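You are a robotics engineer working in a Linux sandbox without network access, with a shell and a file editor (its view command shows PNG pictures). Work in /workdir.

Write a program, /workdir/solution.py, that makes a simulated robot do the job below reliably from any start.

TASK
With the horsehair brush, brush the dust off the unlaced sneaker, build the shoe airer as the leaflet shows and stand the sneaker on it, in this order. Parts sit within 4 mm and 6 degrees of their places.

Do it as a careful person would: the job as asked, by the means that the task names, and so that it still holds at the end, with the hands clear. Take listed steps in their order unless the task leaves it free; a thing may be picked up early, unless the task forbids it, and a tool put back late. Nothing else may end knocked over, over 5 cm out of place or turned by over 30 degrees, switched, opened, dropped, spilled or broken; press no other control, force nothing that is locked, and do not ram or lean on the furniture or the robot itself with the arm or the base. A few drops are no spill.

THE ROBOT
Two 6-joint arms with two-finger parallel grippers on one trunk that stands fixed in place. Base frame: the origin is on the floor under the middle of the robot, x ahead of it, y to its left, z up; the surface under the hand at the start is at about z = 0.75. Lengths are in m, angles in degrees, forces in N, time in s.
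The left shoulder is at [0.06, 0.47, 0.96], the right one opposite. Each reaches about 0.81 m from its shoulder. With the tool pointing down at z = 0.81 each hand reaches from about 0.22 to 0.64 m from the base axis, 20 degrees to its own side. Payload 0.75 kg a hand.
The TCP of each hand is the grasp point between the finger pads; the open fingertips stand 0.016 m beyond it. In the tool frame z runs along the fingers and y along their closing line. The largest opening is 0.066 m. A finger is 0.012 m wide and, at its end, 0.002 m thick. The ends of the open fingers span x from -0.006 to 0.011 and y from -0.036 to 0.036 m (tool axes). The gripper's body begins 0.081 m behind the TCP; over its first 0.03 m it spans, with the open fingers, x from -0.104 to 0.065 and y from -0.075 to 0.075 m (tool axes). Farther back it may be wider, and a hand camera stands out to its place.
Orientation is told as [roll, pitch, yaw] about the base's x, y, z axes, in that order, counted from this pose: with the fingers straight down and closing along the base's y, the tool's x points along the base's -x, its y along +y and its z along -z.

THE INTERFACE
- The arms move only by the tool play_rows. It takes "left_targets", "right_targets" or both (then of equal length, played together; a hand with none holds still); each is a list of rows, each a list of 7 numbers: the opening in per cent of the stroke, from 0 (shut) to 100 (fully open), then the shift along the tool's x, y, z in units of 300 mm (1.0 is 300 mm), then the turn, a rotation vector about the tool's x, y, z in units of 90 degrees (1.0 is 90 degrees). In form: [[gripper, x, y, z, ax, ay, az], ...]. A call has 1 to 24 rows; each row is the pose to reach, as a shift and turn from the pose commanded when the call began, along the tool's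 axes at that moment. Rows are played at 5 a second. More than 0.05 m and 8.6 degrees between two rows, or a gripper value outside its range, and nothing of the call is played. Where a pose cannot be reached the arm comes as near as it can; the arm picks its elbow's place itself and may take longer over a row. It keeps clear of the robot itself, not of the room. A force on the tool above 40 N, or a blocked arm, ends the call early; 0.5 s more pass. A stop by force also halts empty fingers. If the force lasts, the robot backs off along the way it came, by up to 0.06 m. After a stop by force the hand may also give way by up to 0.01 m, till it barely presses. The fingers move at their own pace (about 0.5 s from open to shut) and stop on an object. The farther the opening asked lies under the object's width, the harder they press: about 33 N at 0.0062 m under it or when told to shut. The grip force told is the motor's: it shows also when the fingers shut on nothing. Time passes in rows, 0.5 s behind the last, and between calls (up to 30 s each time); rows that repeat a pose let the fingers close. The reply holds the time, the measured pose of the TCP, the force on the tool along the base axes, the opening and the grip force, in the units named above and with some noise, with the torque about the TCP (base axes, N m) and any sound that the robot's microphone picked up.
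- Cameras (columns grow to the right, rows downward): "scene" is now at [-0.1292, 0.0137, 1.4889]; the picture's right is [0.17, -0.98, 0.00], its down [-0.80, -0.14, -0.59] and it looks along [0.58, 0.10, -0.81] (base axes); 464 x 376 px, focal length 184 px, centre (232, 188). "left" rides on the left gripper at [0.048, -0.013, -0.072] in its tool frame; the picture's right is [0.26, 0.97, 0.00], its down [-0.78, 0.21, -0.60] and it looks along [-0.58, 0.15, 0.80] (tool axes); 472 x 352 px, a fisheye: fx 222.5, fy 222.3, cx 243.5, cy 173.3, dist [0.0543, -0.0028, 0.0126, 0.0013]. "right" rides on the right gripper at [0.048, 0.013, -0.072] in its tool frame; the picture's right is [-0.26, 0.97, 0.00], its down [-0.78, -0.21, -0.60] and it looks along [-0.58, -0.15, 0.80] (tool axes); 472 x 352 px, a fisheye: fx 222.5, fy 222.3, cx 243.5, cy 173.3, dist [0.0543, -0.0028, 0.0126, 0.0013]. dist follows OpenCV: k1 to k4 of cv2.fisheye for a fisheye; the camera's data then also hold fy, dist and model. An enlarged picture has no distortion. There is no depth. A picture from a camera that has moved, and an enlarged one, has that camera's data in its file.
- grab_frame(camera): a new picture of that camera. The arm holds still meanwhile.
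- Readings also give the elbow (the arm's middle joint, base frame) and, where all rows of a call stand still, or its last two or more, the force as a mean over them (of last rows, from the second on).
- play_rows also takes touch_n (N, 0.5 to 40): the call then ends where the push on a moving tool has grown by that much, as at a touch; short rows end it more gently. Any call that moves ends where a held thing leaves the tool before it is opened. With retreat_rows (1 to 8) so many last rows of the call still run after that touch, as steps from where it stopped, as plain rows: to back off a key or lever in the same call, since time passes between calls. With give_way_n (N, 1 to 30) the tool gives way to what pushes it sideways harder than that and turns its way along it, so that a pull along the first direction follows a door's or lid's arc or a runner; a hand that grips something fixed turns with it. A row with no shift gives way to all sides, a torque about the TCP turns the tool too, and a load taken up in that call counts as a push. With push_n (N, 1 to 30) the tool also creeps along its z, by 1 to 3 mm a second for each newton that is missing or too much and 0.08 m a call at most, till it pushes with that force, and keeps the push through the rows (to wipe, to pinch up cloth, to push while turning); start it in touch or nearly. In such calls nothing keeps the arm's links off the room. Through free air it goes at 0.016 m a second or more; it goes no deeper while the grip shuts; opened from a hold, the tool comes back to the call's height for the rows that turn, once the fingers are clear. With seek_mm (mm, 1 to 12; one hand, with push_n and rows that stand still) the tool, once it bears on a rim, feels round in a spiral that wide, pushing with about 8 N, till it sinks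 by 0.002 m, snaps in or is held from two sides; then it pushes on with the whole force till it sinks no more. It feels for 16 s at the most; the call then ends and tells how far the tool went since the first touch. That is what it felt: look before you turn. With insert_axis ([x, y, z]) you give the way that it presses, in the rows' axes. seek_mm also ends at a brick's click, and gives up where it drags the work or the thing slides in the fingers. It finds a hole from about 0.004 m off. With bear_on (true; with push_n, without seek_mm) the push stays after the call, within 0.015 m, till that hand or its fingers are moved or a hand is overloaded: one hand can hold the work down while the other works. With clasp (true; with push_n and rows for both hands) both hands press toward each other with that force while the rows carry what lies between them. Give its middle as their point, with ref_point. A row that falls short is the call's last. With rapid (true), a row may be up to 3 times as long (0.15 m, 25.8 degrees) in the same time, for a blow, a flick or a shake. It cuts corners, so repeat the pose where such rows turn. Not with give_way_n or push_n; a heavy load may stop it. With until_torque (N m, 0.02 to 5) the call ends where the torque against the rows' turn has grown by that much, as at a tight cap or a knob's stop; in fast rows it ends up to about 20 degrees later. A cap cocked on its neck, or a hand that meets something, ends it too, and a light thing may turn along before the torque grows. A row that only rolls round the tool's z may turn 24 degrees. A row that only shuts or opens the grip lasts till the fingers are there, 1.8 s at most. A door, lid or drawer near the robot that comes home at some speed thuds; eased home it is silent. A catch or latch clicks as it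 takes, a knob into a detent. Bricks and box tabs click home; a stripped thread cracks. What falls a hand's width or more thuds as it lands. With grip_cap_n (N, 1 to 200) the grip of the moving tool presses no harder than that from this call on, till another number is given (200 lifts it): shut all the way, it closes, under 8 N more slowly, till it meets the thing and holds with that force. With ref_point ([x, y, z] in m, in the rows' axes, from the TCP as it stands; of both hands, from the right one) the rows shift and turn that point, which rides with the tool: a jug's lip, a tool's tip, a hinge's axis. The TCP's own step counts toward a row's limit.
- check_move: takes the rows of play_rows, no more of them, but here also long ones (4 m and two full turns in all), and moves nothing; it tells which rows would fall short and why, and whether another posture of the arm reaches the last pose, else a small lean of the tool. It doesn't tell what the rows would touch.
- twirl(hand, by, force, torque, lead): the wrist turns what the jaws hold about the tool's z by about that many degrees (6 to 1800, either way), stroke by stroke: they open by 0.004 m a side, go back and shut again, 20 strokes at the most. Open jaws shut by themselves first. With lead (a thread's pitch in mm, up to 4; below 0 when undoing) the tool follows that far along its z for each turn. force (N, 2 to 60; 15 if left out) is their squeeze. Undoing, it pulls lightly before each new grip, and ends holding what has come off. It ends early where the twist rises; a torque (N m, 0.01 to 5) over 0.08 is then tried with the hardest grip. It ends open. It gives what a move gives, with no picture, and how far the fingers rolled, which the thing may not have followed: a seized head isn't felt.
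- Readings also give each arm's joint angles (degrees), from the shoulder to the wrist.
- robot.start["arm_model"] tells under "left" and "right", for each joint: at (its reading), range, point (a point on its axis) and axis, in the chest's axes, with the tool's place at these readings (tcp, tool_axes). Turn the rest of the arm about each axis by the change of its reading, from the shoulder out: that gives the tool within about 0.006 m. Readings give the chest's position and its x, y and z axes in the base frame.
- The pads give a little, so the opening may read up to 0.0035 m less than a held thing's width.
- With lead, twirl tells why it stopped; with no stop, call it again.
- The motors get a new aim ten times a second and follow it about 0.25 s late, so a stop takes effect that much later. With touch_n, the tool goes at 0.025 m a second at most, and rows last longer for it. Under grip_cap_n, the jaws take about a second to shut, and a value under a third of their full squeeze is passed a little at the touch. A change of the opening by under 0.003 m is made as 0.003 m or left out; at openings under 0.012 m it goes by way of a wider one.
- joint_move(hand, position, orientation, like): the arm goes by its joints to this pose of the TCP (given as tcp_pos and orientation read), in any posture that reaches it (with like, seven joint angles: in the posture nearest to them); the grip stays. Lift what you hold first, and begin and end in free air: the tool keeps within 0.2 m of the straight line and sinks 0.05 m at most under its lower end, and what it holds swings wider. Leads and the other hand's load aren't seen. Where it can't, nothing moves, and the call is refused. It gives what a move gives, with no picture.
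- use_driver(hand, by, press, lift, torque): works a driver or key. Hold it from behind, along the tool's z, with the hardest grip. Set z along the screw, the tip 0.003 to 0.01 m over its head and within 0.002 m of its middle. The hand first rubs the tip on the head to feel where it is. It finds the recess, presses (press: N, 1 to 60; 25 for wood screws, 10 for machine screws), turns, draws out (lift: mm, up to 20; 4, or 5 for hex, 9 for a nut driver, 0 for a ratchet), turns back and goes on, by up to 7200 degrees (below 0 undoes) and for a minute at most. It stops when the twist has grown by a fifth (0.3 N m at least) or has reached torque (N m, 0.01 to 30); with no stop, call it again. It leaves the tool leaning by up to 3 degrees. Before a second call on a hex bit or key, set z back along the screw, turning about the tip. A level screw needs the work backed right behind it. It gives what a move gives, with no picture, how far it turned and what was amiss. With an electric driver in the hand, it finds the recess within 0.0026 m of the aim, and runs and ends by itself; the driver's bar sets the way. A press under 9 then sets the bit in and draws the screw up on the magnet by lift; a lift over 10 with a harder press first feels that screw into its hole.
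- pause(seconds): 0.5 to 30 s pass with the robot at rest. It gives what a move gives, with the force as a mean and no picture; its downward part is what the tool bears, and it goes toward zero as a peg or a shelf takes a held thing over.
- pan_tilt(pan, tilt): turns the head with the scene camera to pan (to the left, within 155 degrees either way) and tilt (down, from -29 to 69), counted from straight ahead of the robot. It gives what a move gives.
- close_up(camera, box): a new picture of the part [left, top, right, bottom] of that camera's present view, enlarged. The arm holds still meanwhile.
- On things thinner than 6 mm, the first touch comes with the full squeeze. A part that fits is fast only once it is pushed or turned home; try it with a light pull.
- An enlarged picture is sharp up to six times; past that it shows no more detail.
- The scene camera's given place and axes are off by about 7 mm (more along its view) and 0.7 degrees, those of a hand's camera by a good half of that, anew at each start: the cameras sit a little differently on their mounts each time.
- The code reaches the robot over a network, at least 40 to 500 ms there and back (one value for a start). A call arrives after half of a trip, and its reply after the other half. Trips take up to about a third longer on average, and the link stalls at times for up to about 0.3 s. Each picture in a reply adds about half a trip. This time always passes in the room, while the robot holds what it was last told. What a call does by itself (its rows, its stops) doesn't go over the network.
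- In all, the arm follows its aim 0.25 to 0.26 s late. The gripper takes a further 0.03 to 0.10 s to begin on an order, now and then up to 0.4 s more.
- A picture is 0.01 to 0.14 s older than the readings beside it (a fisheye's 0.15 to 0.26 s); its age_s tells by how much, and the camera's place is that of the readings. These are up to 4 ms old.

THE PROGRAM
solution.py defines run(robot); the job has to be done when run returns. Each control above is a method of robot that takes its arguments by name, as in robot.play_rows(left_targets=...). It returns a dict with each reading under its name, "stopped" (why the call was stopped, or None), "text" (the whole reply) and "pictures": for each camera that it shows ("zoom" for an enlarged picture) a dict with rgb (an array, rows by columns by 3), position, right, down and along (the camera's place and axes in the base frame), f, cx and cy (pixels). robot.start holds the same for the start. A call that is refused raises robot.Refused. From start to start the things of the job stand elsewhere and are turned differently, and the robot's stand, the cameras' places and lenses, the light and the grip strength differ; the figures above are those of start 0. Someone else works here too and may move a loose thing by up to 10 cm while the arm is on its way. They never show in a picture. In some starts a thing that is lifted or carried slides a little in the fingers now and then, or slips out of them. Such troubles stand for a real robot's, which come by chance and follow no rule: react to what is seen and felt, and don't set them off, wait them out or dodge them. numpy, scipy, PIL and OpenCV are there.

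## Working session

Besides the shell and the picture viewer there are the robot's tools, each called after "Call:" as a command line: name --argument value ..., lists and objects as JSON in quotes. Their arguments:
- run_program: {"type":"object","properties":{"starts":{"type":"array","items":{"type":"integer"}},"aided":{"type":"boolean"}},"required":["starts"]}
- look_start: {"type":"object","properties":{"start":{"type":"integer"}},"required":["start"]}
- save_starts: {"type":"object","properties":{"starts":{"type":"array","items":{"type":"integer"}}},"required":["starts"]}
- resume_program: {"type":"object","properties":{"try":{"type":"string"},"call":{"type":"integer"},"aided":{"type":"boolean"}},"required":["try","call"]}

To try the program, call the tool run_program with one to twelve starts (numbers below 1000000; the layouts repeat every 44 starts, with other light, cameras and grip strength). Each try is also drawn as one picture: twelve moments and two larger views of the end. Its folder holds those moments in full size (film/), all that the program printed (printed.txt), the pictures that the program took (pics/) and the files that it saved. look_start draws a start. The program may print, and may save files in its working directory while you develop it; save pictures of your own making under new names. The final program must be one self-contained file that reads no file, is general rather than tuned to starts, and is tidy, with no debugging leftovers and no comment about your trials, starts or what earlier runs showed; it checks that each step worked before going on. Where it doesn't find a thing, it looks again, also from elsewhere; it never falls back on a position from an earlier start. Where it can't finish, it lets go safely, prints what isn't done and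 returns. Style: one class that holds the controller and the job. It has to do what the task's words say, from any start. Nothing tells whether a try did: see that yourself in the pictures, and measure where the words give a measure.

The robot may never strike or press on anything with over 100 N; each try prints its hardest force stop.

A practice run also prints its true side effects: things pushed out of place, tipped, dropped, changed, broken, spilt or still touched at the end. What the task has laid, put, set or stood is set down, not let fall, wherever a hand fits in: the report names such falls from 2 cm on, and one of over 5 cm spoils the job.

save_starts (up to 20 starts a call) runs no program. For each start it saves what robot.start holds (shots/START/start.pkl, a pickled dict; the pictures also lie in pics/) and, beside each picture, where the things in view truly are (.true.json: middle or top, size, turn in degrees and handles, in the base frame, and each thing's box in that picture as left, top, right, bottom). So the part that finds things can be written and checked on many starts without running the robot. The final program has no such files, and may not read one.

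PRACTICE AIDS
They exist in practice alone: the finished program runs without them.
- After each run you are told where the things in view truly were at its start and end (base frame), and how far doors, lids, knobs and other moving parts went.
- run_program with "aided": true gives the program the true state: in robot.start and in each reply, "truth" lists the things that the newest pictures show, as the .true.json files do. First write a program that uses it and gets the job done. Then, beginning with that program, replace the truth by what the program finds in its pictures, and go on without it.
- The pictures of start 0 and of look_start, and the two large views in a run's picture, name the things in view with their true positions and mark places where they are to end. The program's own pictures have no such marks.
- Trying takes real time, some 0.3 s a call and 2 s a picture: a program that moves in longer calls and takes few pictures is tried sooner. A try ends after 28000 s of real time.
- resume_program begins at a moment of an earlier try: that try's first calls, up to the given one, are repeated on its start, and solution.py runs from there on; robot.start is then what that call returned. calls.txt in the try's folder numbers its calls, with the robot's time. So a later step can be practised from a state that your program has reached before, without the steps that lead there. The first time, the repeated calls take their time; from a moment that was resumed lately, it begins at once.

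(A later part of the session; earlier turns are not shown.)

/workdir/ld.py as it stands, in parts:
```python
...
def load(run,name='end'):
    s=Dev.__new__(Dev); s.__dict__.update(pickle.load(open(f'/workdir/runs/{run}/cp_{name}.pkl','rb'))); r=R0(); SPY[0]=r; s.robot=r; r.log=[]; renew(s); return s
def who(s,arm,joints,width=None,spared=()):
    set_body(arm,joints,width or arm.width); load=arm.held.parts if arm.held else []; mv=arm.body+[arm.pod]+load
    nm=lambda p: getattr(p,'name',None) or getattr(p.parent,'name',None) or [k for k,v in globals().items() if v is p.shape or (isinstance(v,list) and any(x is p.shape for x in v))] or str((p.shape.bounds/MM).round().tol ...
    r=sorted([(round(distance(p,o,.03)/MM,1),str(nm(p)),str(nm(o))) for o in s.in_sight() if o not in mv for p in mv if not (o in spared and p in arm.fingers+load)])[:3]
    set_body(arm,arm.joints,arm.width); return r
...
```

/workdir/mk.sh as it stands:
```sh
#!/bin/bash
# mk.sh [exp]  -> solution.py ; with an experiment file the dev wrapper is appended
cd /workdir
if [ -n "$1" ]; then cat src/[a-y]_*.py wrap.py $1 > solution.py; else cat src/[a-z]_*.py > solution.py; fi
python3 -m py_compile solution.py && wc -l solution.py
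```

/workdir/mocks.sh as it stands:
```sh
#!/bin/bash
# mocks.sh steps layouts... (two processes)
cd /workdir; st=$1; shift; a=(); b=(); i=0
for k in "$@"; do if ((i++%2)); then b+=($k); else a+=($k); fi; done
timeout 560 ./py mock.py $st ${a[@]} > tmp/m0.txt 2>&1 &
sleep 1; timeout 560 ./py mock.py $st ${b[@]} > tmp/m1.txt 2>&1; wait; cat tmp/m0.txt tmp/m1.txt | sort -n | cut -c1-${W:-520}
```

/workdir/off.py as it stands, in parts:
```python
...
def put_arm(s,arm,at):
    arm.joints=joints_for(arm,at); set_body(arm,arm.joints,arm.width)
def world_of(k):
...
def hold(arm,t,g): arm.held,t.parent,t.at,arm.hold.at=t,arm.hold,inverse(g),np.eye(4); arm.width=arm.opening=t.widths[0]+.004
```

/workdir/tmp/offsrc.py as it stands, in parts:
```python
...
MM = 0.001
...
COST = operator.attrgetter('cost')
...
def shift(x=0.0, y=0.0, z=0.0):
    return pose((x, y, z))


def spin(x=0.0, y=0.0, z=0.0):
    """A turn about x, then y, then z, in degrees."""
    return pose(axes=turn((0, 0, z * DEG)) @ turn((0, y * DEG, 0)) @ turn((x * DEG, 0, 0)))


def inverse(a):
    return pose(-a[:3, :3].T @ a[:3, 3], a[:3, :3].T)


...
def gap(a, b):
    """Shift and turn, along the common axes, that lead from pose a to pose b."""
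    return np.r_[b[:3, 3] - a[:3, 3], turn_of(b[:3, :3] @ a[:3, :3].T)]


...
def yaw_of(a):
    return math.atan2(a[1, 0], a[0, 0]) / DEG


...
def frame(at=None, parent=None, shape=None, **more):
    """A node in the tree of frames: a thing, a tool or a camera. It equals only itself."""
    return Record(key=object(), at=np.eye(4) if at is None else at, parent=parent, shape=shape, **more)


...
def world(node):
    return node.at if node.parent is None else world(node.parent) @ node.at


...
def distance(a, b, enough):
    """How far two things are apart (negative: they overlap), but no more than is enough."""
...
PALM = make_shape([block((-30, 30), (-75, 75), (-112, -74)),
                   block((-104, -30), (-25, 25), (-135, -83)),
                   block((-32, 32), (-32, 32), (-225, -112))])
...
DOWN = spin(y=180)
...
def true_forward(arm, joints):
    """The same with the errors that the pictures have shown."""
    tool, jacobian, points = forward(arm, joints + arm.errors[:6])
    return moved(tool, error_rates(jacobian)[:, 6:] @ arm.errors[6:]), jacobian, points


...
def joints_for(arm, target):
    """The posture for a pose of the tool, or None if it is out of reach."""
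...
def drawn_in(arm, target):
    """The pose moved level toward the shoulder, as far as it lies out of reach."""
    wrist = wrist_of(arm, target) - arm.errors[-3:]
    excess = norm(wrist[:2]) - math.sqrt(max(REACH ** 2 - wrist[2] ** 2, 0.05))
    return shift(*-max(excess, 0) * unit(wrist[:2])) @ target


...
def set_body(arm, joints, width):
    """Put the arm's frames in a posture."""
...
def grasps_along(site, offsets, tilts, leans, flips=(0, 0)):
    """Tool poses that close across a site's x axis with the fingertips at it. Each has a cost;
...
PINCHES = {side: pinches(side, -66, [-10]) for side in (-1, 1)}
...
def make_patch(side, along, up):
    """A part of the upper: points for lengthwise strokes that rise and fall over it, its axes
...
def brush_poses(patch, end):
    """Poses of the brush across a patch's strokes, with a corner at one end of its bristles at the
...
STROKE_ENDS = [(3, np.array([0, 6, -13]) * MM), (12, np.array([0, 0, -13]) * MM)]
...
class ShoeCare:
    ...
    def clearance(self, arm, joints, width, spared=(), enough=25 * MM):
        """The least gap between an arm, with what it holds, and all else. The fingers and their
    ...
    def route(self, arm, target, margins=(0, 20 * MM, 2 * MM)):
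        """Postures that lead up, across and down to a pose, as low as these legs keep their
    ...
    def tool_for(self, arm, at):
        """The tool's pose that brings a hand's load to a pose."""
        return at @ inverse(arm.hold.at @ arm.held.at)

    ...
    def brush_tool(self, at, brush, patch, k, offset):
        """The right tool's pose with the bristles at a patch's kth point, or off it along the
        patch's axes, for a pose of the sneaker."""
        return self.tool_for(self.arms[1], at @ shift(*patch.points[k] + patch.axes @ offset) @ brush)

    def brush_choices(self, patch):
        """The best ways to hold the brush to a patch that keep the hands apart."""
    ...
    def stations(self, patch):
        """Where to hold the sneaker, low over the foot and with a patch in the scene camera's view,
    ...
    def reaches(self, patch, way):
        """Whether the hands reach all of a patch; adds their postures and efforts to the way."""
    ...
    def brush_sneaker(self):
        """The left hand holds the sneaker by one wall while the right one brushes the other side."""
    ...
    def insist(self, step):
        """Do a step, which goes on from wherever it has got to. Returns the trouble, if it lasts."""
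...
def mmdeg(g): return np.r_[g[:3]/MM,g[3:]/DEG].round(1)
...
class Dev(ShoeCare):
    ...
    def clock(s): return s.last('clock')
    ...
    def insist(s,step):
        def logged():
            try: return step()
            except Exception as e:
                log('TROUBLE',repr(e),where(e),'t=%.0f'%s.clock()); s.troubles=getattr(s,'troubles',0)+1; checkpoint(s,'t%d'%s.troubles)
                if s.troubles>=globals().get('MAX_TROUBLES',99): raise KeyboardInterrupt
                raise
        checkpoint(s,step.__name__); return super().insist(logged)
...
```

```bash
cd /workdir && W=420 ./mocks.sh b 17 19 3 9 0 12; cat tmp/hu.py; cat tmp/cells.py; cat tmp/cells3.py
```

```text
0 brush:R9/lean8 >0,-60 brush:R2 sneak:L13 >220,220 sneak:L15 >190,220 [1010s] cpu 69 pics 142
3 brush:R2 sneak:L13 >220,220 sneak:L15 >190,220 [960s] cpu 49 pics 133
9 brush:R2/lean8 sneak:L34/lean-21 >220,220 sneak:L13 >220,220 sneak:L15 >190,220 [1030s] cpu 58 pics 139
12 brush:L8 >0,-60 brush:R3 sneak:L14 >190,220 sneak:L16 >190,220 [985s] cpu 66 pics 142
17 brush:L15/lean16 >0,-60 brush:R2 sneak:L20/lean-21 >220,220 sneak:L15 >190,220 [1015s] cpu 55 pics 142
19 brush:R14/lean-22 >0,-60 brush:R2 sneak:L15 >220,220 sneak:L15 >190,220 [1056s] cpu 56 pics 142
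from unwrap import *
ims=[]
for a in sys.argv[1:]:
    run,k,w=a.split(':'); HV=pickle.load(open(f'/workdir/runs/{run}/hv.pkl','rb')); e=[h for h in HV if h['kind']=='hue' and h['patch']==int(k)][int(w)]
    v=V(e); P,m=surface(v); c=np.log(cv2.GaussianBlur(v.rgb,(0,0),1.5)+1); D=c[...,2]-c[...,0]; ok=(m>0)&(v.rgb.mean(2)>80); D-=np.median(D[ok])
    im=cv2.applyColorMap(np.clip(128+D*1800,0,255).astype(np.uint8),cv2.COLORMAP_JET); src=v.rgb[:,:,::-1].astype(np.uint8); im[~ok]=src[~ok]
    cv2.putText(im,a[9:],(3,14),0,.5,(255,255,255),1); ims.append(im)
tile(ims,4)
from unwrap import *
U,Vv=np.meshgrid(np.linspace(-1.5,24.5,1820),np.linspace(3,-0.0,300))
X=upper_at(U,Vv); N=unit(np.cross(upper_at(U+.3,Vv)-upper_at(U-.3,Vv),upper_at(U,np.minimum(Vv+.1,3))-upper_at(U,np.maximum(Vv-.1,0))))
dis=cv2.DISOpticalFlow_create(2); dis.setFinestScale(0); dis.setPatchSize(24)
def change(a,b):
    va,vb=V(a),V(b); P,m=surface(va); ga,gb=[np.log(cv2.GaussianBlur(x.rgb,(0,0),1.3)+5) for x in (va,vb)]
    pts=P[m>0][::50]; A=cv2.estimateAffine2D(project(va,pts)[0].astype(np.float32),project(vb,pts)[0].astype(np.float32))[0]
    H=np.vstack([A,[0,0,1]]).astype(np.float32)
    try: H=cv2.findTransformECC(va.rgb.mean(2),vb.rgb.mean(2),H,cv2.MOTION_HOMOGRAPHY,(3,50,1e-5),cv2.erode(surface(vb)[1],np.ones((3,3))),3)[1]
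    except cv2.error: pass
    gb=cv2.warpPerspective(gb,H,m.shape[::-1],flags=cv2.INTER_LINEAR|cv2.WARP_INVERSE_MAP); D=gb-ga; D=D[...,2]-D[...,0]
    px=project(va,X)[0]; eye=unit(va.camera.at[:3,3]-X); face=(eye*N).sum(2)
    seen=(norm(sample(P,px)-X)<.008)&(sample(np.minimum(va.rgb.mean(2),np.exp(gb).mean(2)),px)>80)&(face>.35)
    return sample(D,px),seen
out=[]
for run in sys.argv[1:]:
    HV=pickle.load(open(f'/workdir/runs/{run}/hv.pkl','rb'))
    for i,e in enumerate(HV):
        if e['kind']=='rub' and 'hold2' in e and i+1<len(HV) and HV[i+1]['kind']=='hue':
            D,seen=change(HV[i-1],HV[i+1]); out.append((run,e['patch'],e['depth'],D.astype(np.float16),seen))
pickle.dump(out,open('/workdir/tmp/cells.pkl','wb'))
from unwrap import *
out=pickle.load(open('/workdir/tmp/cells.pkl','rb')); rows=[]
rng=np.random.default_rng(1)
ps=make_patches()
U,Vv=np.meshgrid(np.linspace(-1.5,24.5,364),np.linspace(3,-0.0,60)); X=upper_at(U,Vv)
for run in sorted({o[0] for o in out}):
    im=np.zeros((300,1820,3),np.float32); sn=np.zeros((300,1820))
    cols={}
    for r,p,d,D,seen in out:
        if r!=run: continue
        D=cv2.GaussianBlur(D.astype(np.float32),(0,0),2); w=np.clip((D-.006)/.02,0,1)*seen; sn+=seen
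        c=cols.setdefault(p,cv2.cvtColor(np.uint8([[[(p*67)%180,255,255]]]),cv2.COLOR_HSV2BGR)[0,0])
        im+=w[...,None]*c*.7
    im[sn==0]=60
    im=np.clip(im,0,255).astype(np.uint8)
    for u in range(-1,25): x=int((u+1.5)*70); im[::4,x]=255; cv2.putText(im,str(u),(x+2,12),0,.4,(255,255,255),1)
    for k,p in enumerate(ps):
        c=[np.unravel_index((norm(X-q)+1e-4*abs(U-11.5)).argmin(),U.shape) for q in (p.points[0],p.points[13])]
        cv2.rectangle(im,(int(c[0][1]*5),int(c[0][0]*5)),(int(c[1][1]*5),int(c[1][0]*5)),(255,255,255),1); cv2.putText(im,str(k),(int(c[0][1]*5),int(c[0][0]*5)),0,.5,(255,255,255),1)
    im[[100,200],::4]=255; rows.append(im)
tile(rows,1)
```

```bash
cd /workdir && cat unwrap.py | head -30; cat > /tmp/v.py <<'E'
import pickle,cv2,numpy as np
HV=pickle.load(open('/workdir/runs/029_start223/hv.pkl','rb'))
hs=[h for h in HV if h['kind']=='hue']
print([h['patch'] for h in hs])
seen={}
for h in hs: seen.setdefault(h['patch'],h)
ims=[cv2.putText(h['rgb'][:,:,::-1].copy(),str(k),(5,20),0,.7,(255,255,255),2) for k,h in seen.items()]
sel=ims[8:20]
rows=[np.hstack(sel[i:i+4]) for i in range(0,12,4)]
cv2.imwrite('/workdir/tmp/a.png',np.vstack(rows))
E
python3 /tmp/v.py
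```

```text
from dev import *
import os
def V(s): return make_view(dict(rgb=s['rgb'],f=s['f'],cx=s['centre'][0]+.5,cy=s['centre'][1]+.5),frame(s['at'].copy()))
K=make_thing('sneaker',*SNEAKER)
def surface(v):
    h,w=v.rgb.shape[:2]; yy,xx=np.mgrid[:h:2,:w:2]; d=unit(np.c_[(np.c_[xx.ravel(),yy.ravel()]-v.centre)/v.focal,np.ones(xx.size)])@v.camera.at[:3,:3].T
    dep,idx,_=cast(v.camera.at[:3,3],d,K.parts); P=v.camera.at[:3,3]+d*np.where(idx>=0,dep,0)[:,None]
    return cv2.resize(P.reshape(*xx.shape,3).astype(np.float32),(w,h),interpolation=cv2.INTER_NEAREST),cv2.resize((idx>=0).reshape(xx.shape).astype(np.uint8),(w,h),interpolation=cv2.INTER_NEAREST)
def diff(a,b,gain=2500,grid=True):
    va,vb=V(a),V(b); P,m=surface(va); ga,gb=[np.log(cv2.GaussianBlur(x.rgb,(0,0),1.2)+5) for x in (va,vb)]
    pts=P[m>0][::50]; A=cv2.estimateAffine2D(project(va,pts)[0].astype(np.float32),project(vb,pts)[0].astype(np.float32))[0]
    H=np.vstack([A,[0,0,1]]).astype(np.float32)
    try: H=cv2.findTransformECC(va.rgb.mean(2),vb.rgb.mean(2),H,cv2.MOTION_HOMOGRAPHY,(3,100,1e-6),cv2.erode(surface(vb)[1],np.ones((3,3))),3)[1]
    except cv2.error: print('ecc failed')
    D=cv2.warpPerspective(gb,H,m.shape[::-1],flags=cv2.INTER_LINEAR|cv2.WARP_INVERSE_MAP)-ga; D=D[...,2]; D-=np.median(D[m>0])
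    im=cv2.applyColorMap(np.clip(128+D*gain,0,255).astype(np.uint8),cv2.COLORMAP_JET); src=(255*(va.rgb[:,:,::-1]/255)**.8).astype(np.uint8); im[(m==0)|(va.rgb.mean(2)<70)]=src[(m==0)|(va.rgb.mean(2)<70)]
    if grid:
        for ax,step in ((0,.045),(2,.025)):
            q=np.floor(P[...,ax]/step); e=((np.roll(q,1,0)!=q)|(np.roll(q,1,1)!=q))&(m>0); src[e]=(0,0,255) if ax==0 else (255,0,0)
    return im,src
if __name__=='__main__':
    d=sys.argv[1] if len(sys.argv)>1 else os.popen('./last').read().strip(); PH=pickle.load(open(d+'/ph.pkl','rb'))
    r=[diff(PH[k],PH[k+1]) for k in range(0,len(PH)-1,2)]
    tile([x[0] for x in r]+([x[1] for x in r] if len(r)<5 else []),min(len(r),4))
[0, 0, 1, 1, 2, 2, 3, 3, 4, 4, 5, 5, 5, 6, 6, 7, 7, 8, 8, 9, 9, 9, 10, 10, 10, 10, 11, 11, 11, 11, 12, 12, 13, 13, 13, 13, 13, 14, 14, 15, 15, 16, 16, 16, 16, 16, 17, 17, 17, 17, 17, 18, 18, 18, 18, 19, 19, 19, 19, 19, 20, 20, 20, 20, 20, 21, 21, 21, 21, 21, 22, 22, 22, 23, 23, 23, 23, 23, 24, 24, 24, 24, 24, 25, 25, 25, 25, 26, 26, 26, 26, 26, 27, 27, 27]
```

View /workdir/tmp/a.png

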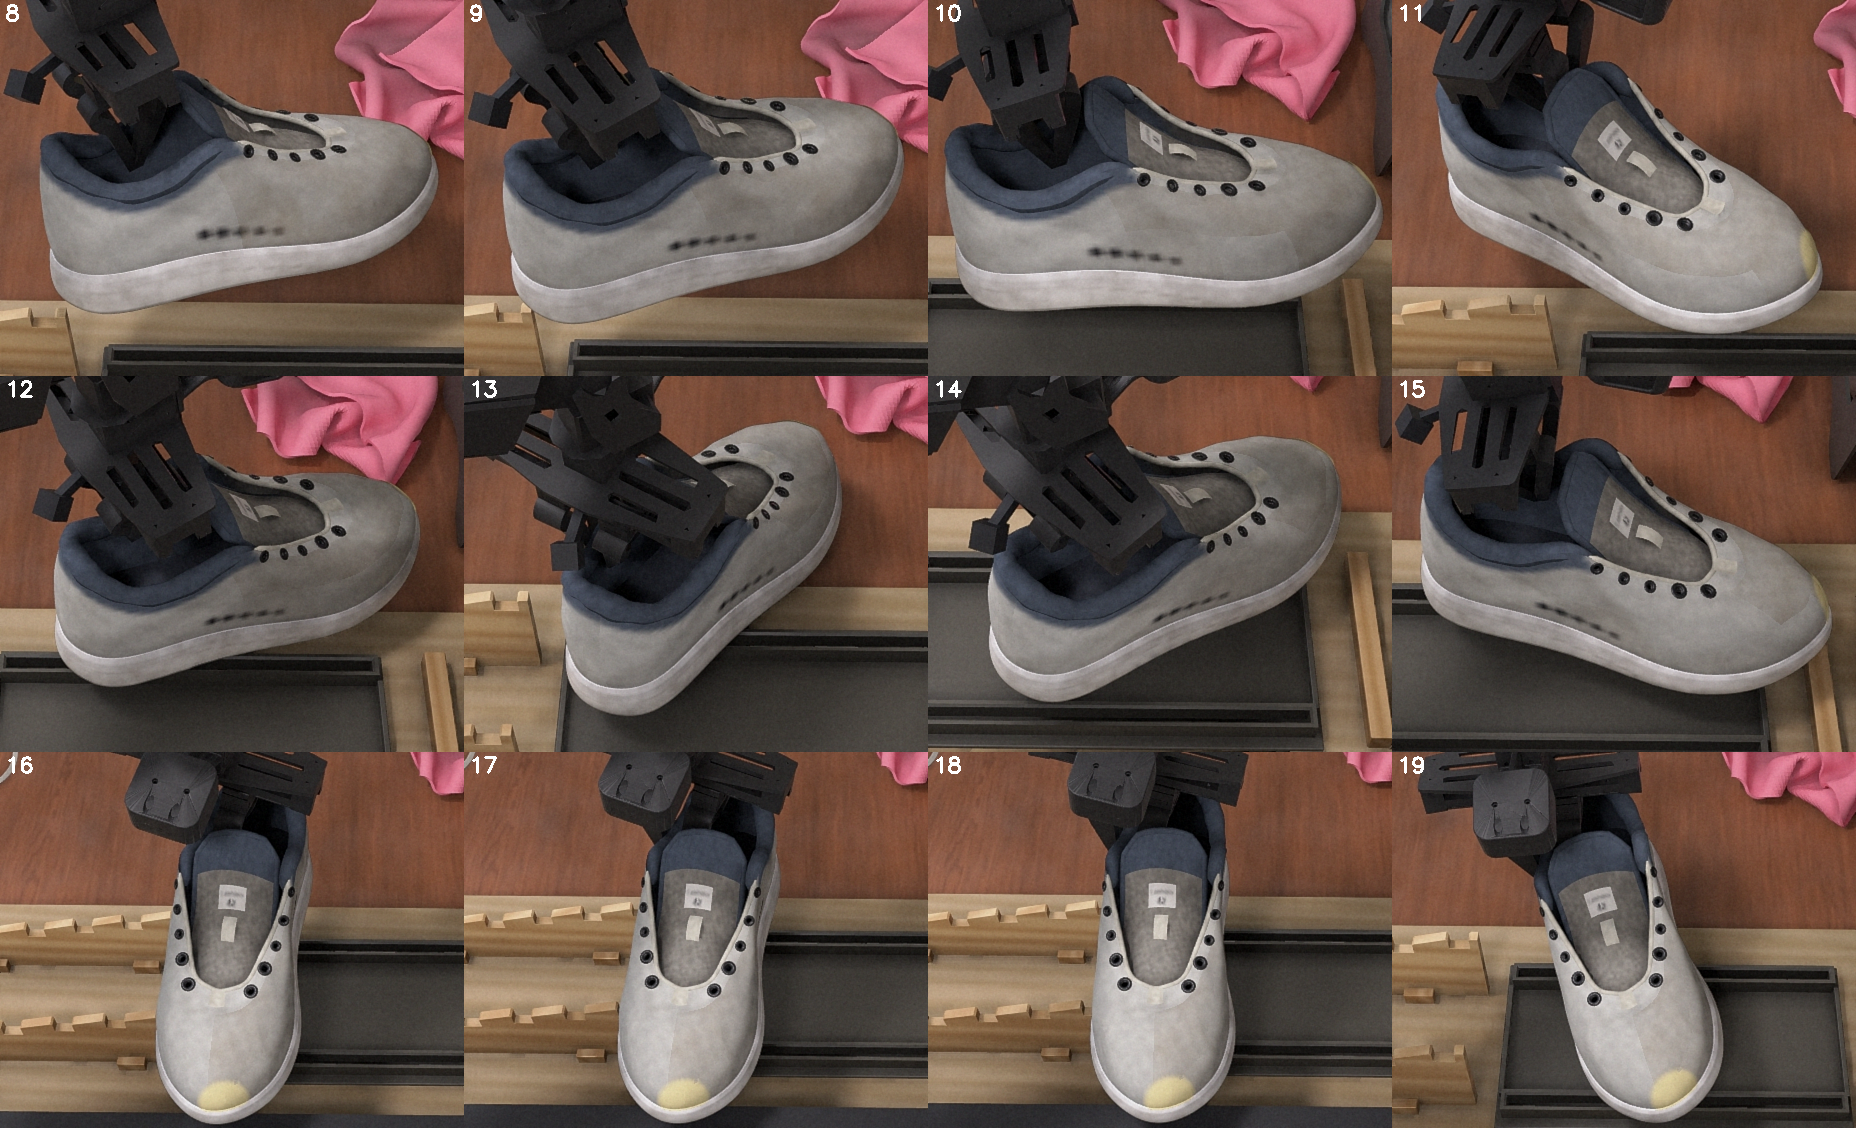

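```bash
cd /workdir && cat > x3.py <<'E'
MAX_TROUBLES=5; MAX_CLOCK=2900
def tongue_patch():
    p=make_patch(-1,(5.5,6.5),(2.5,2.6)); p.points=p.points+(0,.015,-.002); p.spots=p.spots+(0,.015,0); return p
def experiment(s,T):
    p=tongue_patch(); s.patches.append(p); s.dusty.insert(16,p)
    for step in (s.prepare,s.brush_sneaker,s.return_brush,s.build_airer,s.stand_sneaker):
        t=s.insist(step)
        if t: print(t); return
    print('done',s.clock())
E
cat tmp/st.py; cat > tmp/tg.py <<'E'
import sys; sys.path.insert(0,'/workdir')
from mock import *
def tongue_patch():
    p=make_patch(-1,(5.5,6.5),(2.5,2.6)); p.points=p.points+(0,.015,-.002); p.spots=p.spots+(0,.015,0); return p
p=tongue_patch(); print((p.points/MM).round()[:7],p.axes.round(2))
for k in (3,9,17,19):
    s=world_of(k); s.__class__=Mock; s.out=[]; s.slip=0
    p=tongue_patch(); s.dusty=[p]; s.patches=[p]; p.gain=1
    _st=s.station
    def st(p):
        w=_st(p); print(k,'cost',w.cost,(w.at[:3,3]/MM).round(),yaw_of(w.at)); return w
    s.station=st
    try: s.brush_sneaker()
    except RuntimeError as e: print(k,e)
E
./py tmp/tg.py
```

```text
# feasibility of stations: layouts x sides x brush grasps
from ld import *
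import itertools
for k in eval(sys.argv[1]):
  for side in eval(sys.argv[2]):
    for tilt in eval(sys.argv[3]):
        s=world_of(k); L,R=s.arms; K=s.sneaker; t0=time.process_time()
        g=grasps_along(shift(z=18*MM),[38],[tilt],[])[0]; hold(R,s.brush,g.at); put_arm(s,R,drawn_in(R,world(s.board)@shift(-.02,-.31,.17)@DOWN))
        pg=min(PINCHES[-side],key=COST); hold(L,K,pg.at); put_arm(s,L,drawn_in(L,s.tool_for(L,world(s.board)@shift(.15,.2,.09)@spin(z=90*side))))
        out=[]
        for p in [p for p in s.patches if p.side==side]:
            try:
                w=s.station(p); L.joints=w.joints; set_body(L,L.joints,L.width); z=true_forward(R,w.postures[0])[0]
                cl=min(who(s,R,q,R.width,K.parts)[0][0] for q in w.postures); out.append('%.1f(c%.0f y%.0f t%.0f z%.0f e%.0f)'%(w.cost,cl,yaw_of(w.at),math.acos(min(1,w.at[2,2]))/DEG,apply(w.at,K.corners)[:,2].min()/MM-756,math.asin(-z[2,2])/DEG))
            except RuntimeError: out.append('FAIL')
        print(k,'side',side,'tilt',tilt,' '.join(out),'%.0fs'%(time.process_time()-t0),flush=True)
[[32.  2. 74.]
 [24.  1. 77.]
 [ 6. -0. 85.]
 [-2. -0. 89.]
 [ 6. -0. 85.]
 [24.  2. 77.]
 [32.  3. 74.]] [[ 0.91 -0.08  0.4 ]
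 [ 0.11  0.99 -0.05]
 [-0.39  0.09  0.92]]
3 the brush does not reach a part of the sneaker
9 the brush does not reach a part of the sneaker
17 the brush does not reach a part of the sneaker
19 the brush does not reach a part of the sneaker
```

```bash
cd /workdir && cat ld.py; cat > tmp/tg.py <<'E'
from ld import *
def tongue_patch(al=(5.5,6.5)):
    p=make_patch(-1,al,(2.5,2.6)); p.points=p.points+(0,.015,-.002); p.spots=p.spots+(0,.015,0); return p
s=world_of(3); L,R=s.arms; K=s.sneaker
g=grasps_along(shift(z=18*MM),[38],[-3],[])[0]; hold(R,s.brush,g.at); put_arm(s,R,drawn_in(R,world(s.board)@shift(-.02,-.31,.17)@DOWN))
for side in (1,-1):
  pg=min(PINCHES[side],key=COST); hold(L,K,pg.at); put_arm(s,L,drawn_in(L,s.tool_for(L,world(s.board)@shift(.15,.2,.09)@spin(z=-90*side))))
  for al in ((5.5,6.5),(6,6.8)):
    p=tongue_patch(al)
    for brush in brush_poses(p, np.sign(s.tool_for(R, np.eye(4))[0, 3])):
        tools = [s.brush_tool(world(K), brush.at, p, *end) for end in STROKE_ENDS]
        d=min(distance(frame(tool, None, PALM), part, 60 * MM) for tool in tools for part in L.body[:-1]+[L.pod])
        print('%.0f'%(d/MM),end=' ')
    print()
E
./py tmp/tg.py
```

```text
from off import *
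def load(run,name='end'):
    s=Dev.__new__(Dev); s.__dict__.update(pickle.load(open(f'/workdir/runs/{run}/cp_{name}.pkl','rb'))); r=R0(); SPY[0]=r; s.robot=r; r.log=[]; renew(s); return s
def who(s,arm,joints,width=None,spared=()):
    set_body(arm,joints,width or arm.width); load=arm.held.parts if arm.held else []; mv=arm.body+[arm.pod]+load
    nm=lambda p: getattr(p,'name',None) or getattr(p.parent,'name',None) or [k for k,v in globals().items() if v is p.shape or (isinstance(v,list) and any(x is p.shape for x in v))] or str((p.shape.bounds/MM).round().tolist())
    r=sorted([(round(distance(p,o,.03)/MM,1),str(nm(p)),str(nm(o))) for o in s.in_sight() if o not in mv for p in mv if not (o in spared and p in arm.fingers+load)])[:3]
    set_body(arm,arm.joints,arm.width); return r
def failed(k):
    from mock import Mock
    s=Mock.__new__(Mock); s.__dict__.update(pickle.load(open(f'/workdir/tmp/fail{k}.pkl','rb'))); return s
def why(s,arm,thing,at,grasps=None,n=6):
    out=[]
    for g in sorted(grasps or thing.grasps,key=lambda g:g.cost):
        t=at@g.at; q=joints_for(arm,t); lab=mmdeg(gap(DOWN,g.at)).round().tolist()
        if q is None or joints_for(arm,shift(z=.045)@t) is None: out.append((-100-abs(stretch(arm,t)-.4)/MM,lab,'reach %.0f'%(stretch(arm,t)/MM))); continue
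        b=thing.parent,thing.at,arm.held; thing.parent,thing.at,arm.held=None,at,None; w=who(s,arm,q,thing.gape,[s.table,s.board]+thing.parts); thing.parent,thing.at,arm.held=b
        out.append((float(w[0][0]),lab,w[0][1:]))
    for o in sorted(out,key=lambda o:-o[0])[:n]: print(arm.name,o)
-17 -22 -23 -19 -16 -18 -22 -17 -24 -9 -2 -16 -10 -7 -14 -9 -9 -7 
-19 -23 -18 -22 -16 -22 -25 -17 -21 -6 7 -20 -4 -0 -11 -3 -2 1 
-11 4 -14 -11 -2 -6 -7 -10 -2 42 43 26 38 40 31 38 35 36 
-7 7 -11 -4 2 -11 -6 -2 -11 36 59 29 37 44 33 42 39 41 
```

```bash
cd /workdir && cat > x3.py <<'E'
MAX_TROUBLES=5; MAX_CLOCK=2900
def tongue_patch():
    p=make_patch(1,(5.5,6.5),(2.5,2.6)); p.points=p.points+(0,-.015,-.002); p.spots=p.spots+(0,-.015,0); return p
def experiment(s,T):
    p=tongue_patch(); s.patches.append(p); s.dusty.append(p)
    for step in (s.prepare,s.brush_sneaker,s.return_brush,s.build_airer,s.stand_sneaker):
        t=s.insist(step)
        if t: print(t); return
    print('done',s.clock())
E
cat > tmp/tg.py <<'E'
import sys; sys.path.insert(0,'/workdir')
from mock import *
def tongue_patch():
    p=make_patch(1,(5.5,6.5),(2.5,2.6)); p.points=p.points+(0,-.015,-.002); p.spots=p.spots+(0,-.015,0); return p
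p=tongue_patch(); print((p.points/MM).round()[:7],p.axes.round(2))
for k in (3,9,17,19,12,0):
    s=world_of(k); s.__class__=Mock; s.out=[]; s.slip=0
    p=tongue_patch(); s.dusty=[p]; s.patches=[p]; p.gain=1
    _st=s.station
    def st(p):
        w=_st(p); print(k,'cost',w.cost,(w.at[:3,3]/MM).round(),yaw_of(w.at)); return w
    s.station=st
    try: s.brush_sneaker()
    except RuntimeError as e: print(k,e)
E
./py tmp/tg.py
```

```text
[[-3.  0. 89.]
 [ 6. -1. 85.]
 [24. -3. 77.]
 [32. -5. 74.]
 [24. -4. 77.]
 [ 6. -1. 85.]
 [-2. -0. 89.]] [[-0.91 -0.08  0.4 ]
 [ 0.11 -0.99  0.05]
 [ 0.39  0.09  0.92]]
3 the brush does not reach a part of the sneaker
9 the brush does not reach a part of the sneaker
17 the brush does not reach a part of the sneaker
19 the brush does not reach a part of the sneaker
12 the brush does not reach a part of the sneaker
0 the brush does not reach a part of the sneaker
```

```bash
cd /workdir && cat > tmp/tg.py <<'E'
from ld import *
from collections import Counter
def tongue_patch(al=(5.5,6.5)):
    p=make_patch(1,al,(2.5,2.6)); p.points=p.points+(0,-.015,-.002); p.spots=p.spots+(0,-.015,0); return p
s=world_of(3); L,R=s.arms; K=s.sneaker
g=grasps_along(shift(z=18*MM),[38],[-3],[])[0]; hold(R,s.brush,g.at); put_arm(s,R,drawn_in(R,world(s.board)@shift(-.02,-.31,.17)@DOWN))
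pg=min(PINCHES[-1],key=COST); hold(L,K,pg.at); put_arm(s,L,drawn_in(L,s.tool_for(L,world(s.board)@shift(.15,.2,.09)@spin(z=90))))
p=tongue_patch(); ways=sorted(s.stations(p),key=COST); print(len(ways),len(s.brush_choices(p)))
c=Counter(); ok=[]
for w in ways[::7]:
    r=s.reaches(p,w); c[(w.joints is not None,len(w.postures),r)]+=1
    if r: ok.append(w)
print(c)
for w in sorted(ok,key=COST)[:12]:
    set_body(L,w.joints,L.width)
    print('%.1f'%w.cost,(w.at[:3,3]/MM).round(),'%.0f'%yaw_of(w.at),who(s,R,w.postures[0],R.width,K.parts)[:1],who(s,R,w.postures[1],R.width,K.parts)[:1]); set_body(L,L.joints,L.width)
E
./py tmp/tg.py
```

```text
8640 8
Counter({(False, 0, False): 520, (True, 3, True): 415, (True, 1, False): 192, (True, 2, False): 55, (True, 3, False): 53})
1.7 [275.  15. 830.] -143 [(np.float64(24.6), "['KNUCKLES']", 'sneaker')] [(np.float64(15.4), 'brush', "['FINGERS']")]
1.7 [275. -55. 831.] -143 [(np.float64(24.6), "['KNUCKLES']", 'sneaker')] [(np.float64(15.4), 'brush', "['FINGERS']")]
1.7 [275.  15. 800.] -158 [(np.float64(25.2), "['KNUCKLES']", 'sneaker')] [(np.float64(15.7), 'brush', "['FINGERS']")]
2.0 [275.  15. 800.] -173 [(np.float64(25.2), "['KNUCKLES']", 'sneaker')] [(np.float64(15.7), 'brush', "['FINGERS']")]
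2.5 [345.  15. 831.] -143 [(np.float64(25.2), "['KNUCKLES']", 'sneaker')] [(np.float64(15.7), 'brush', "['FINGERS']")]
2.6 [275.  85. 830.] -158 [(np.float64(23.4), "['KNUCKLES']", 'sneaker')] [(np.float64(9.0), 'brush', "['PALM']")]
2.7 [275.  15. 865.] -128 [(np.float64(24.6), "['KNUCKLES']", 'sneaker')] [(np.float64(15.4), 'brush', "['FINGERS']")]
2.7 [415.  15. 831.] -113 [(np.float64(24.6), "['KNUCKLES']", 'sneaker')] [(np.float64(15.4), 'brush', "['FINGERS']")]
2.7 [275.  15. 800.] -128 [(30.0, "['CAMERA_POD']", "['FINGERS']")] [(np.float64(18.6), 'brush', "['KNUCKLES']")]
2.7 [275.  15. 831.] -158 [(np.float64(23.4), "['KNUCKLES']", 'sneaker')] [(np.float64(9.0), 'brush', "['PALM']")]
2.7 [415.  85. 865.] -128 [(np.float64(24.6), "['KNUCKLES']", 'sneaker')] [(np.float64(15.4), 'brush', "['FINGERS']")]
2.7 [415.  85. 830.] -143 [(np.float64(24.6), "['KNUCKLES']", 'sneaker')] [(np.float64(15.4), 'brush', "['FINGERS']")]
```

```bash
cd /workdir && cat >> tmp/tg.py <<'E'
print()
for w in sorted(ok,key=COST)[:12]:
    a=s.clearance(L,w.joints,L.width); set_body(L,w.joints,L.width)
    t=true_forward(R,w.postures[-1])[0]
    b=[bool(s.route(R,t,np.array(m)*MM)) for m in ((0,30,12),(0,20,12),(0,20,5),(0,0,0))]
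    up=[who(s,R,joints_for(R,shift(z=z)@t),R.width)[0] for z in (0,.03,.06,.1) if joints_for(R,shift(z=z)@t) is not None]
    set_body(L,L.joints,L.width)
    print('%.1f'%w.cost,'%.0f'%(a/MM),b,bool(s.route(L,s.tool_for(L,w.at))),[(float(u[0]),)+u[1:] for u in up])
E
./py tmp/tg.py | tail -12
```

```text
1.7 -5 [True, True, True, True] False [(29.0, 'brush', 'sneaker'), (30.0, "['CAMERA_POD']", "['FINGERS']"), (30.0, "['CAMERA_POD']", "['FINGERS']"), (30.0, "['CAMERA_POD']", "['FINGERS']")]
1.7 9 [True, True, True, True] True [(29.0, 'brush', 'sneaker'), (30.0, "['CAMERA_POD']", "['FINGERS']"), (30.0, "['CAMERA_POD']", "['FINGERS']"), (30.0, "['CAMERA_POD']", "['FINGERS']")]
1.7 -24 [True, True, True, True] False [(30.0, "['CAMERA_POD']", "['FINGERS']"), (30.0, "['CAMERA_POD']", "['FINGERS']"), (30.0, "['CAMERA_POD']", "['FINGERS']"), (30.0, "['CAMERA_POD']", "['FINGERS']")]
2.0 -27 [True, True, True, True] False [(30.0, "['CAMERA_POD']", "['FINGERS']"), (30.0, "['CAMERA_POD']", "['FINGERS']"), (30.0, "['CAMERA_POD']", "['FINGERS']"), (30.0, "['CAMERA_POD']", "['FINGERS']")]
2.5 25 [True, True, True, True] True [(30.0, "['CAMERA_POD']", "['FINGERS']"), (30.0, "['CAMERA_POD']", "['FINGERS']"), (30.0, "['CAMERA_POD']", "['FINGERS']"), (30.0, "['CAMERA_POD']", "['FINGERS']")]
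2.6 -7 [True, True, True, True] False [(27.4, 'brush', "['PALM']"), (30.0, "['CAMERA_POD']", "['FINGERS']"), (30.0, "['CAMERA_POD']", "['FINGERS']"), (30.0, "['CAMERA_POD']", "['FINGERS']")]
2.7 23 [True, True, True, True] True [(29.0, 'brush', 'sneaker'), (30.0, "['CAMERA_POD']", "['FINGERS']"), (30.0, "['CAMERA_POD']", "['FINGERS']"), (30.0, "['CAMERA_POD']", "['FINGERS']")]
2.7 25 [True, True, True, True] True [(29.0, 'brush', 'sneaker'), (30.0, "['CAMERA_POD']", "['FINGERS']"), (30.0, "['CAMERA_POD']", "['FINGERS']"), (30.0, "['CAMERA_POD']", "['FINGERS']")]
2.7 7 [True, True, True, True] True [(29.5, 'brush', 'sneaker'), (30.0, "['CAMERA_POD']", "['FINGERS']"), (30.0, "['CAMERA_POD']", "['FINGERS']"), (30.0, "['CAMERA_POD']", "['FINGERS']")]
2.7 10 [True, True, True, True] True [(27.4, 'brush', "['PALM']"), (30.0, "['CAMERA_POD']", "['FINGERS']"), (30.0, "['CAMERA_POD']", "['FINGERS']"), (30.0, "['CAMERA_POD']", "['FINGERS']")]
2.7 25 [True, True, True, True] True [(29.0, 'brush', 'sneaker'), (30.0, "['CAMERA_POD']", "['FINGERS']"), (30.0, "['CAMERA_POD']", "['FINGERS']"), (30.0, "['CAMERA_POD']", "['FINGERS']")]
2.7 15 [True, True, True, True] True [(29.0, 'brush', 'sneaker'), (30.0, "['CAMERA_POD']", "['FINGERS']"), (30.0, "['CAMERA_POD']", "['FINGERS']"), (30.0, "['CAMERA_POD']", "['FINGERS']")]
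```

```bash
cd /workdir && cat > tmp/tg2.py <<'E'
import sys; sys.path.insert(0,'/workdir')
from mock import *
from ld import who
def tongue_patch():
    p=make_patch(1,(5.5,6.5),(2.5,2.6)); p.points=p.points+(0,-.015,-.002); p.spots=p.spots+(0,-.015,0); return p
for k in (3,9):
    s=world_of(k); s.__class__=Mock; s.out=[]; s.slip=0
    p=tongue_patch(); s.dusty=[p]; s.patches=[p]; p.gain=1
    try: s.brush_sneaker()
    except RuntimeError as e:
        L,R=s.arms; print(k,e,s.out,len(s.brush_choices(p)),mmdeg(gap(DOWN,inverse(s.sneaker.at))),mmdeg(gap(DOWN,inverse(s.brush.at))),[mmdeg(gap(DOWN,g.at)).round() for g in PINCHES[-1]],[g.cost for g in PINCHES[-1]])
E
./py tmp/tg2.py
```

```text
3 the brush does not reach a part of the sneaker ['brush:R2', 'sneak:L15'] 0 [-64.6 -35.3  79.   -9.2  -9.3  -7.7] [-40.3   0.   36.8   9.4  -0.  179.8] [array([-65., -35.,  79.,  -9.,  -9.,  -8.]), array([-73., -34.,  78., -14.,  14., 171.])] [2.16, 0.16000000000000003]
9 the brush does not reach a part of the sneaker ['brush:R2/lean8', 'sneak:L36/lean-21', '>220,220', 'sneak:L15'] 0 [-64.6 -35.3  79.   -9.2  -9.3  -7.7] [ -40.3   -0.1   36.8   -9.4    1.8 -179.7] [array([-65., -35.,  79.,  -9.,  -9.,  -8.]), array([-73., -34.,  78., -14.,  14., 171.])] [2.16, 0.16000000000000003]
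```

```bash
cd /workdir && ./py tmp/cells3.py; python3 -c "
import json,glob
f=sorted(glob.glob('/workdir/shots/3/pics/*scene*.true.json'))[0]
for t in json.load(open(f)):
    if isinstance(t,dict) and 'sneaker' in t.get('name',''): print(t)
" 2>&1 | tail -3
```

```text
(no output)
```

View /workdir/tmp/a.png

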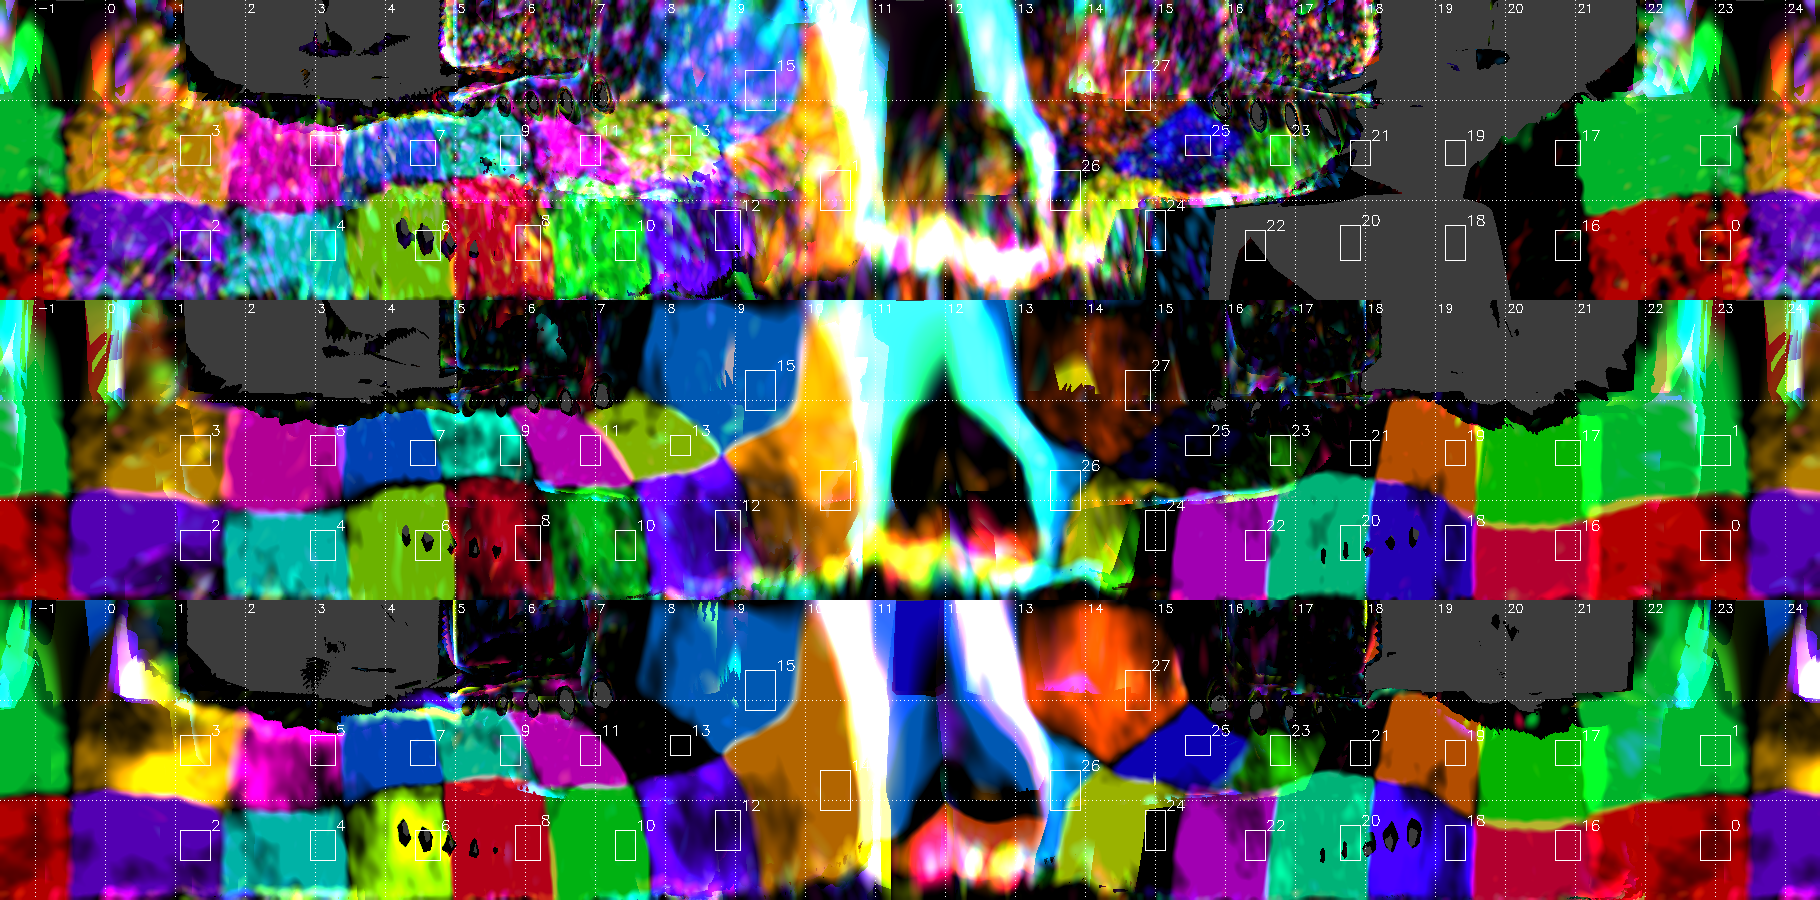

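```bash
cd /workdir && cat > x3.py <<'E'
MAX_TROUBLES=5; MAX_CLOCK=2800
def experiment(s,T):
    for step in (s.prepare,s.brush_sneaker,s.return_brush,s.build_airer,s.stand_sneaker):
        t=s.insist(step)
        if t: print(t); return
    print('done',s.clock())
E
./mk.sh x3.py && cp -r src tmp/src_030
```

```text
1830 solution.py
```

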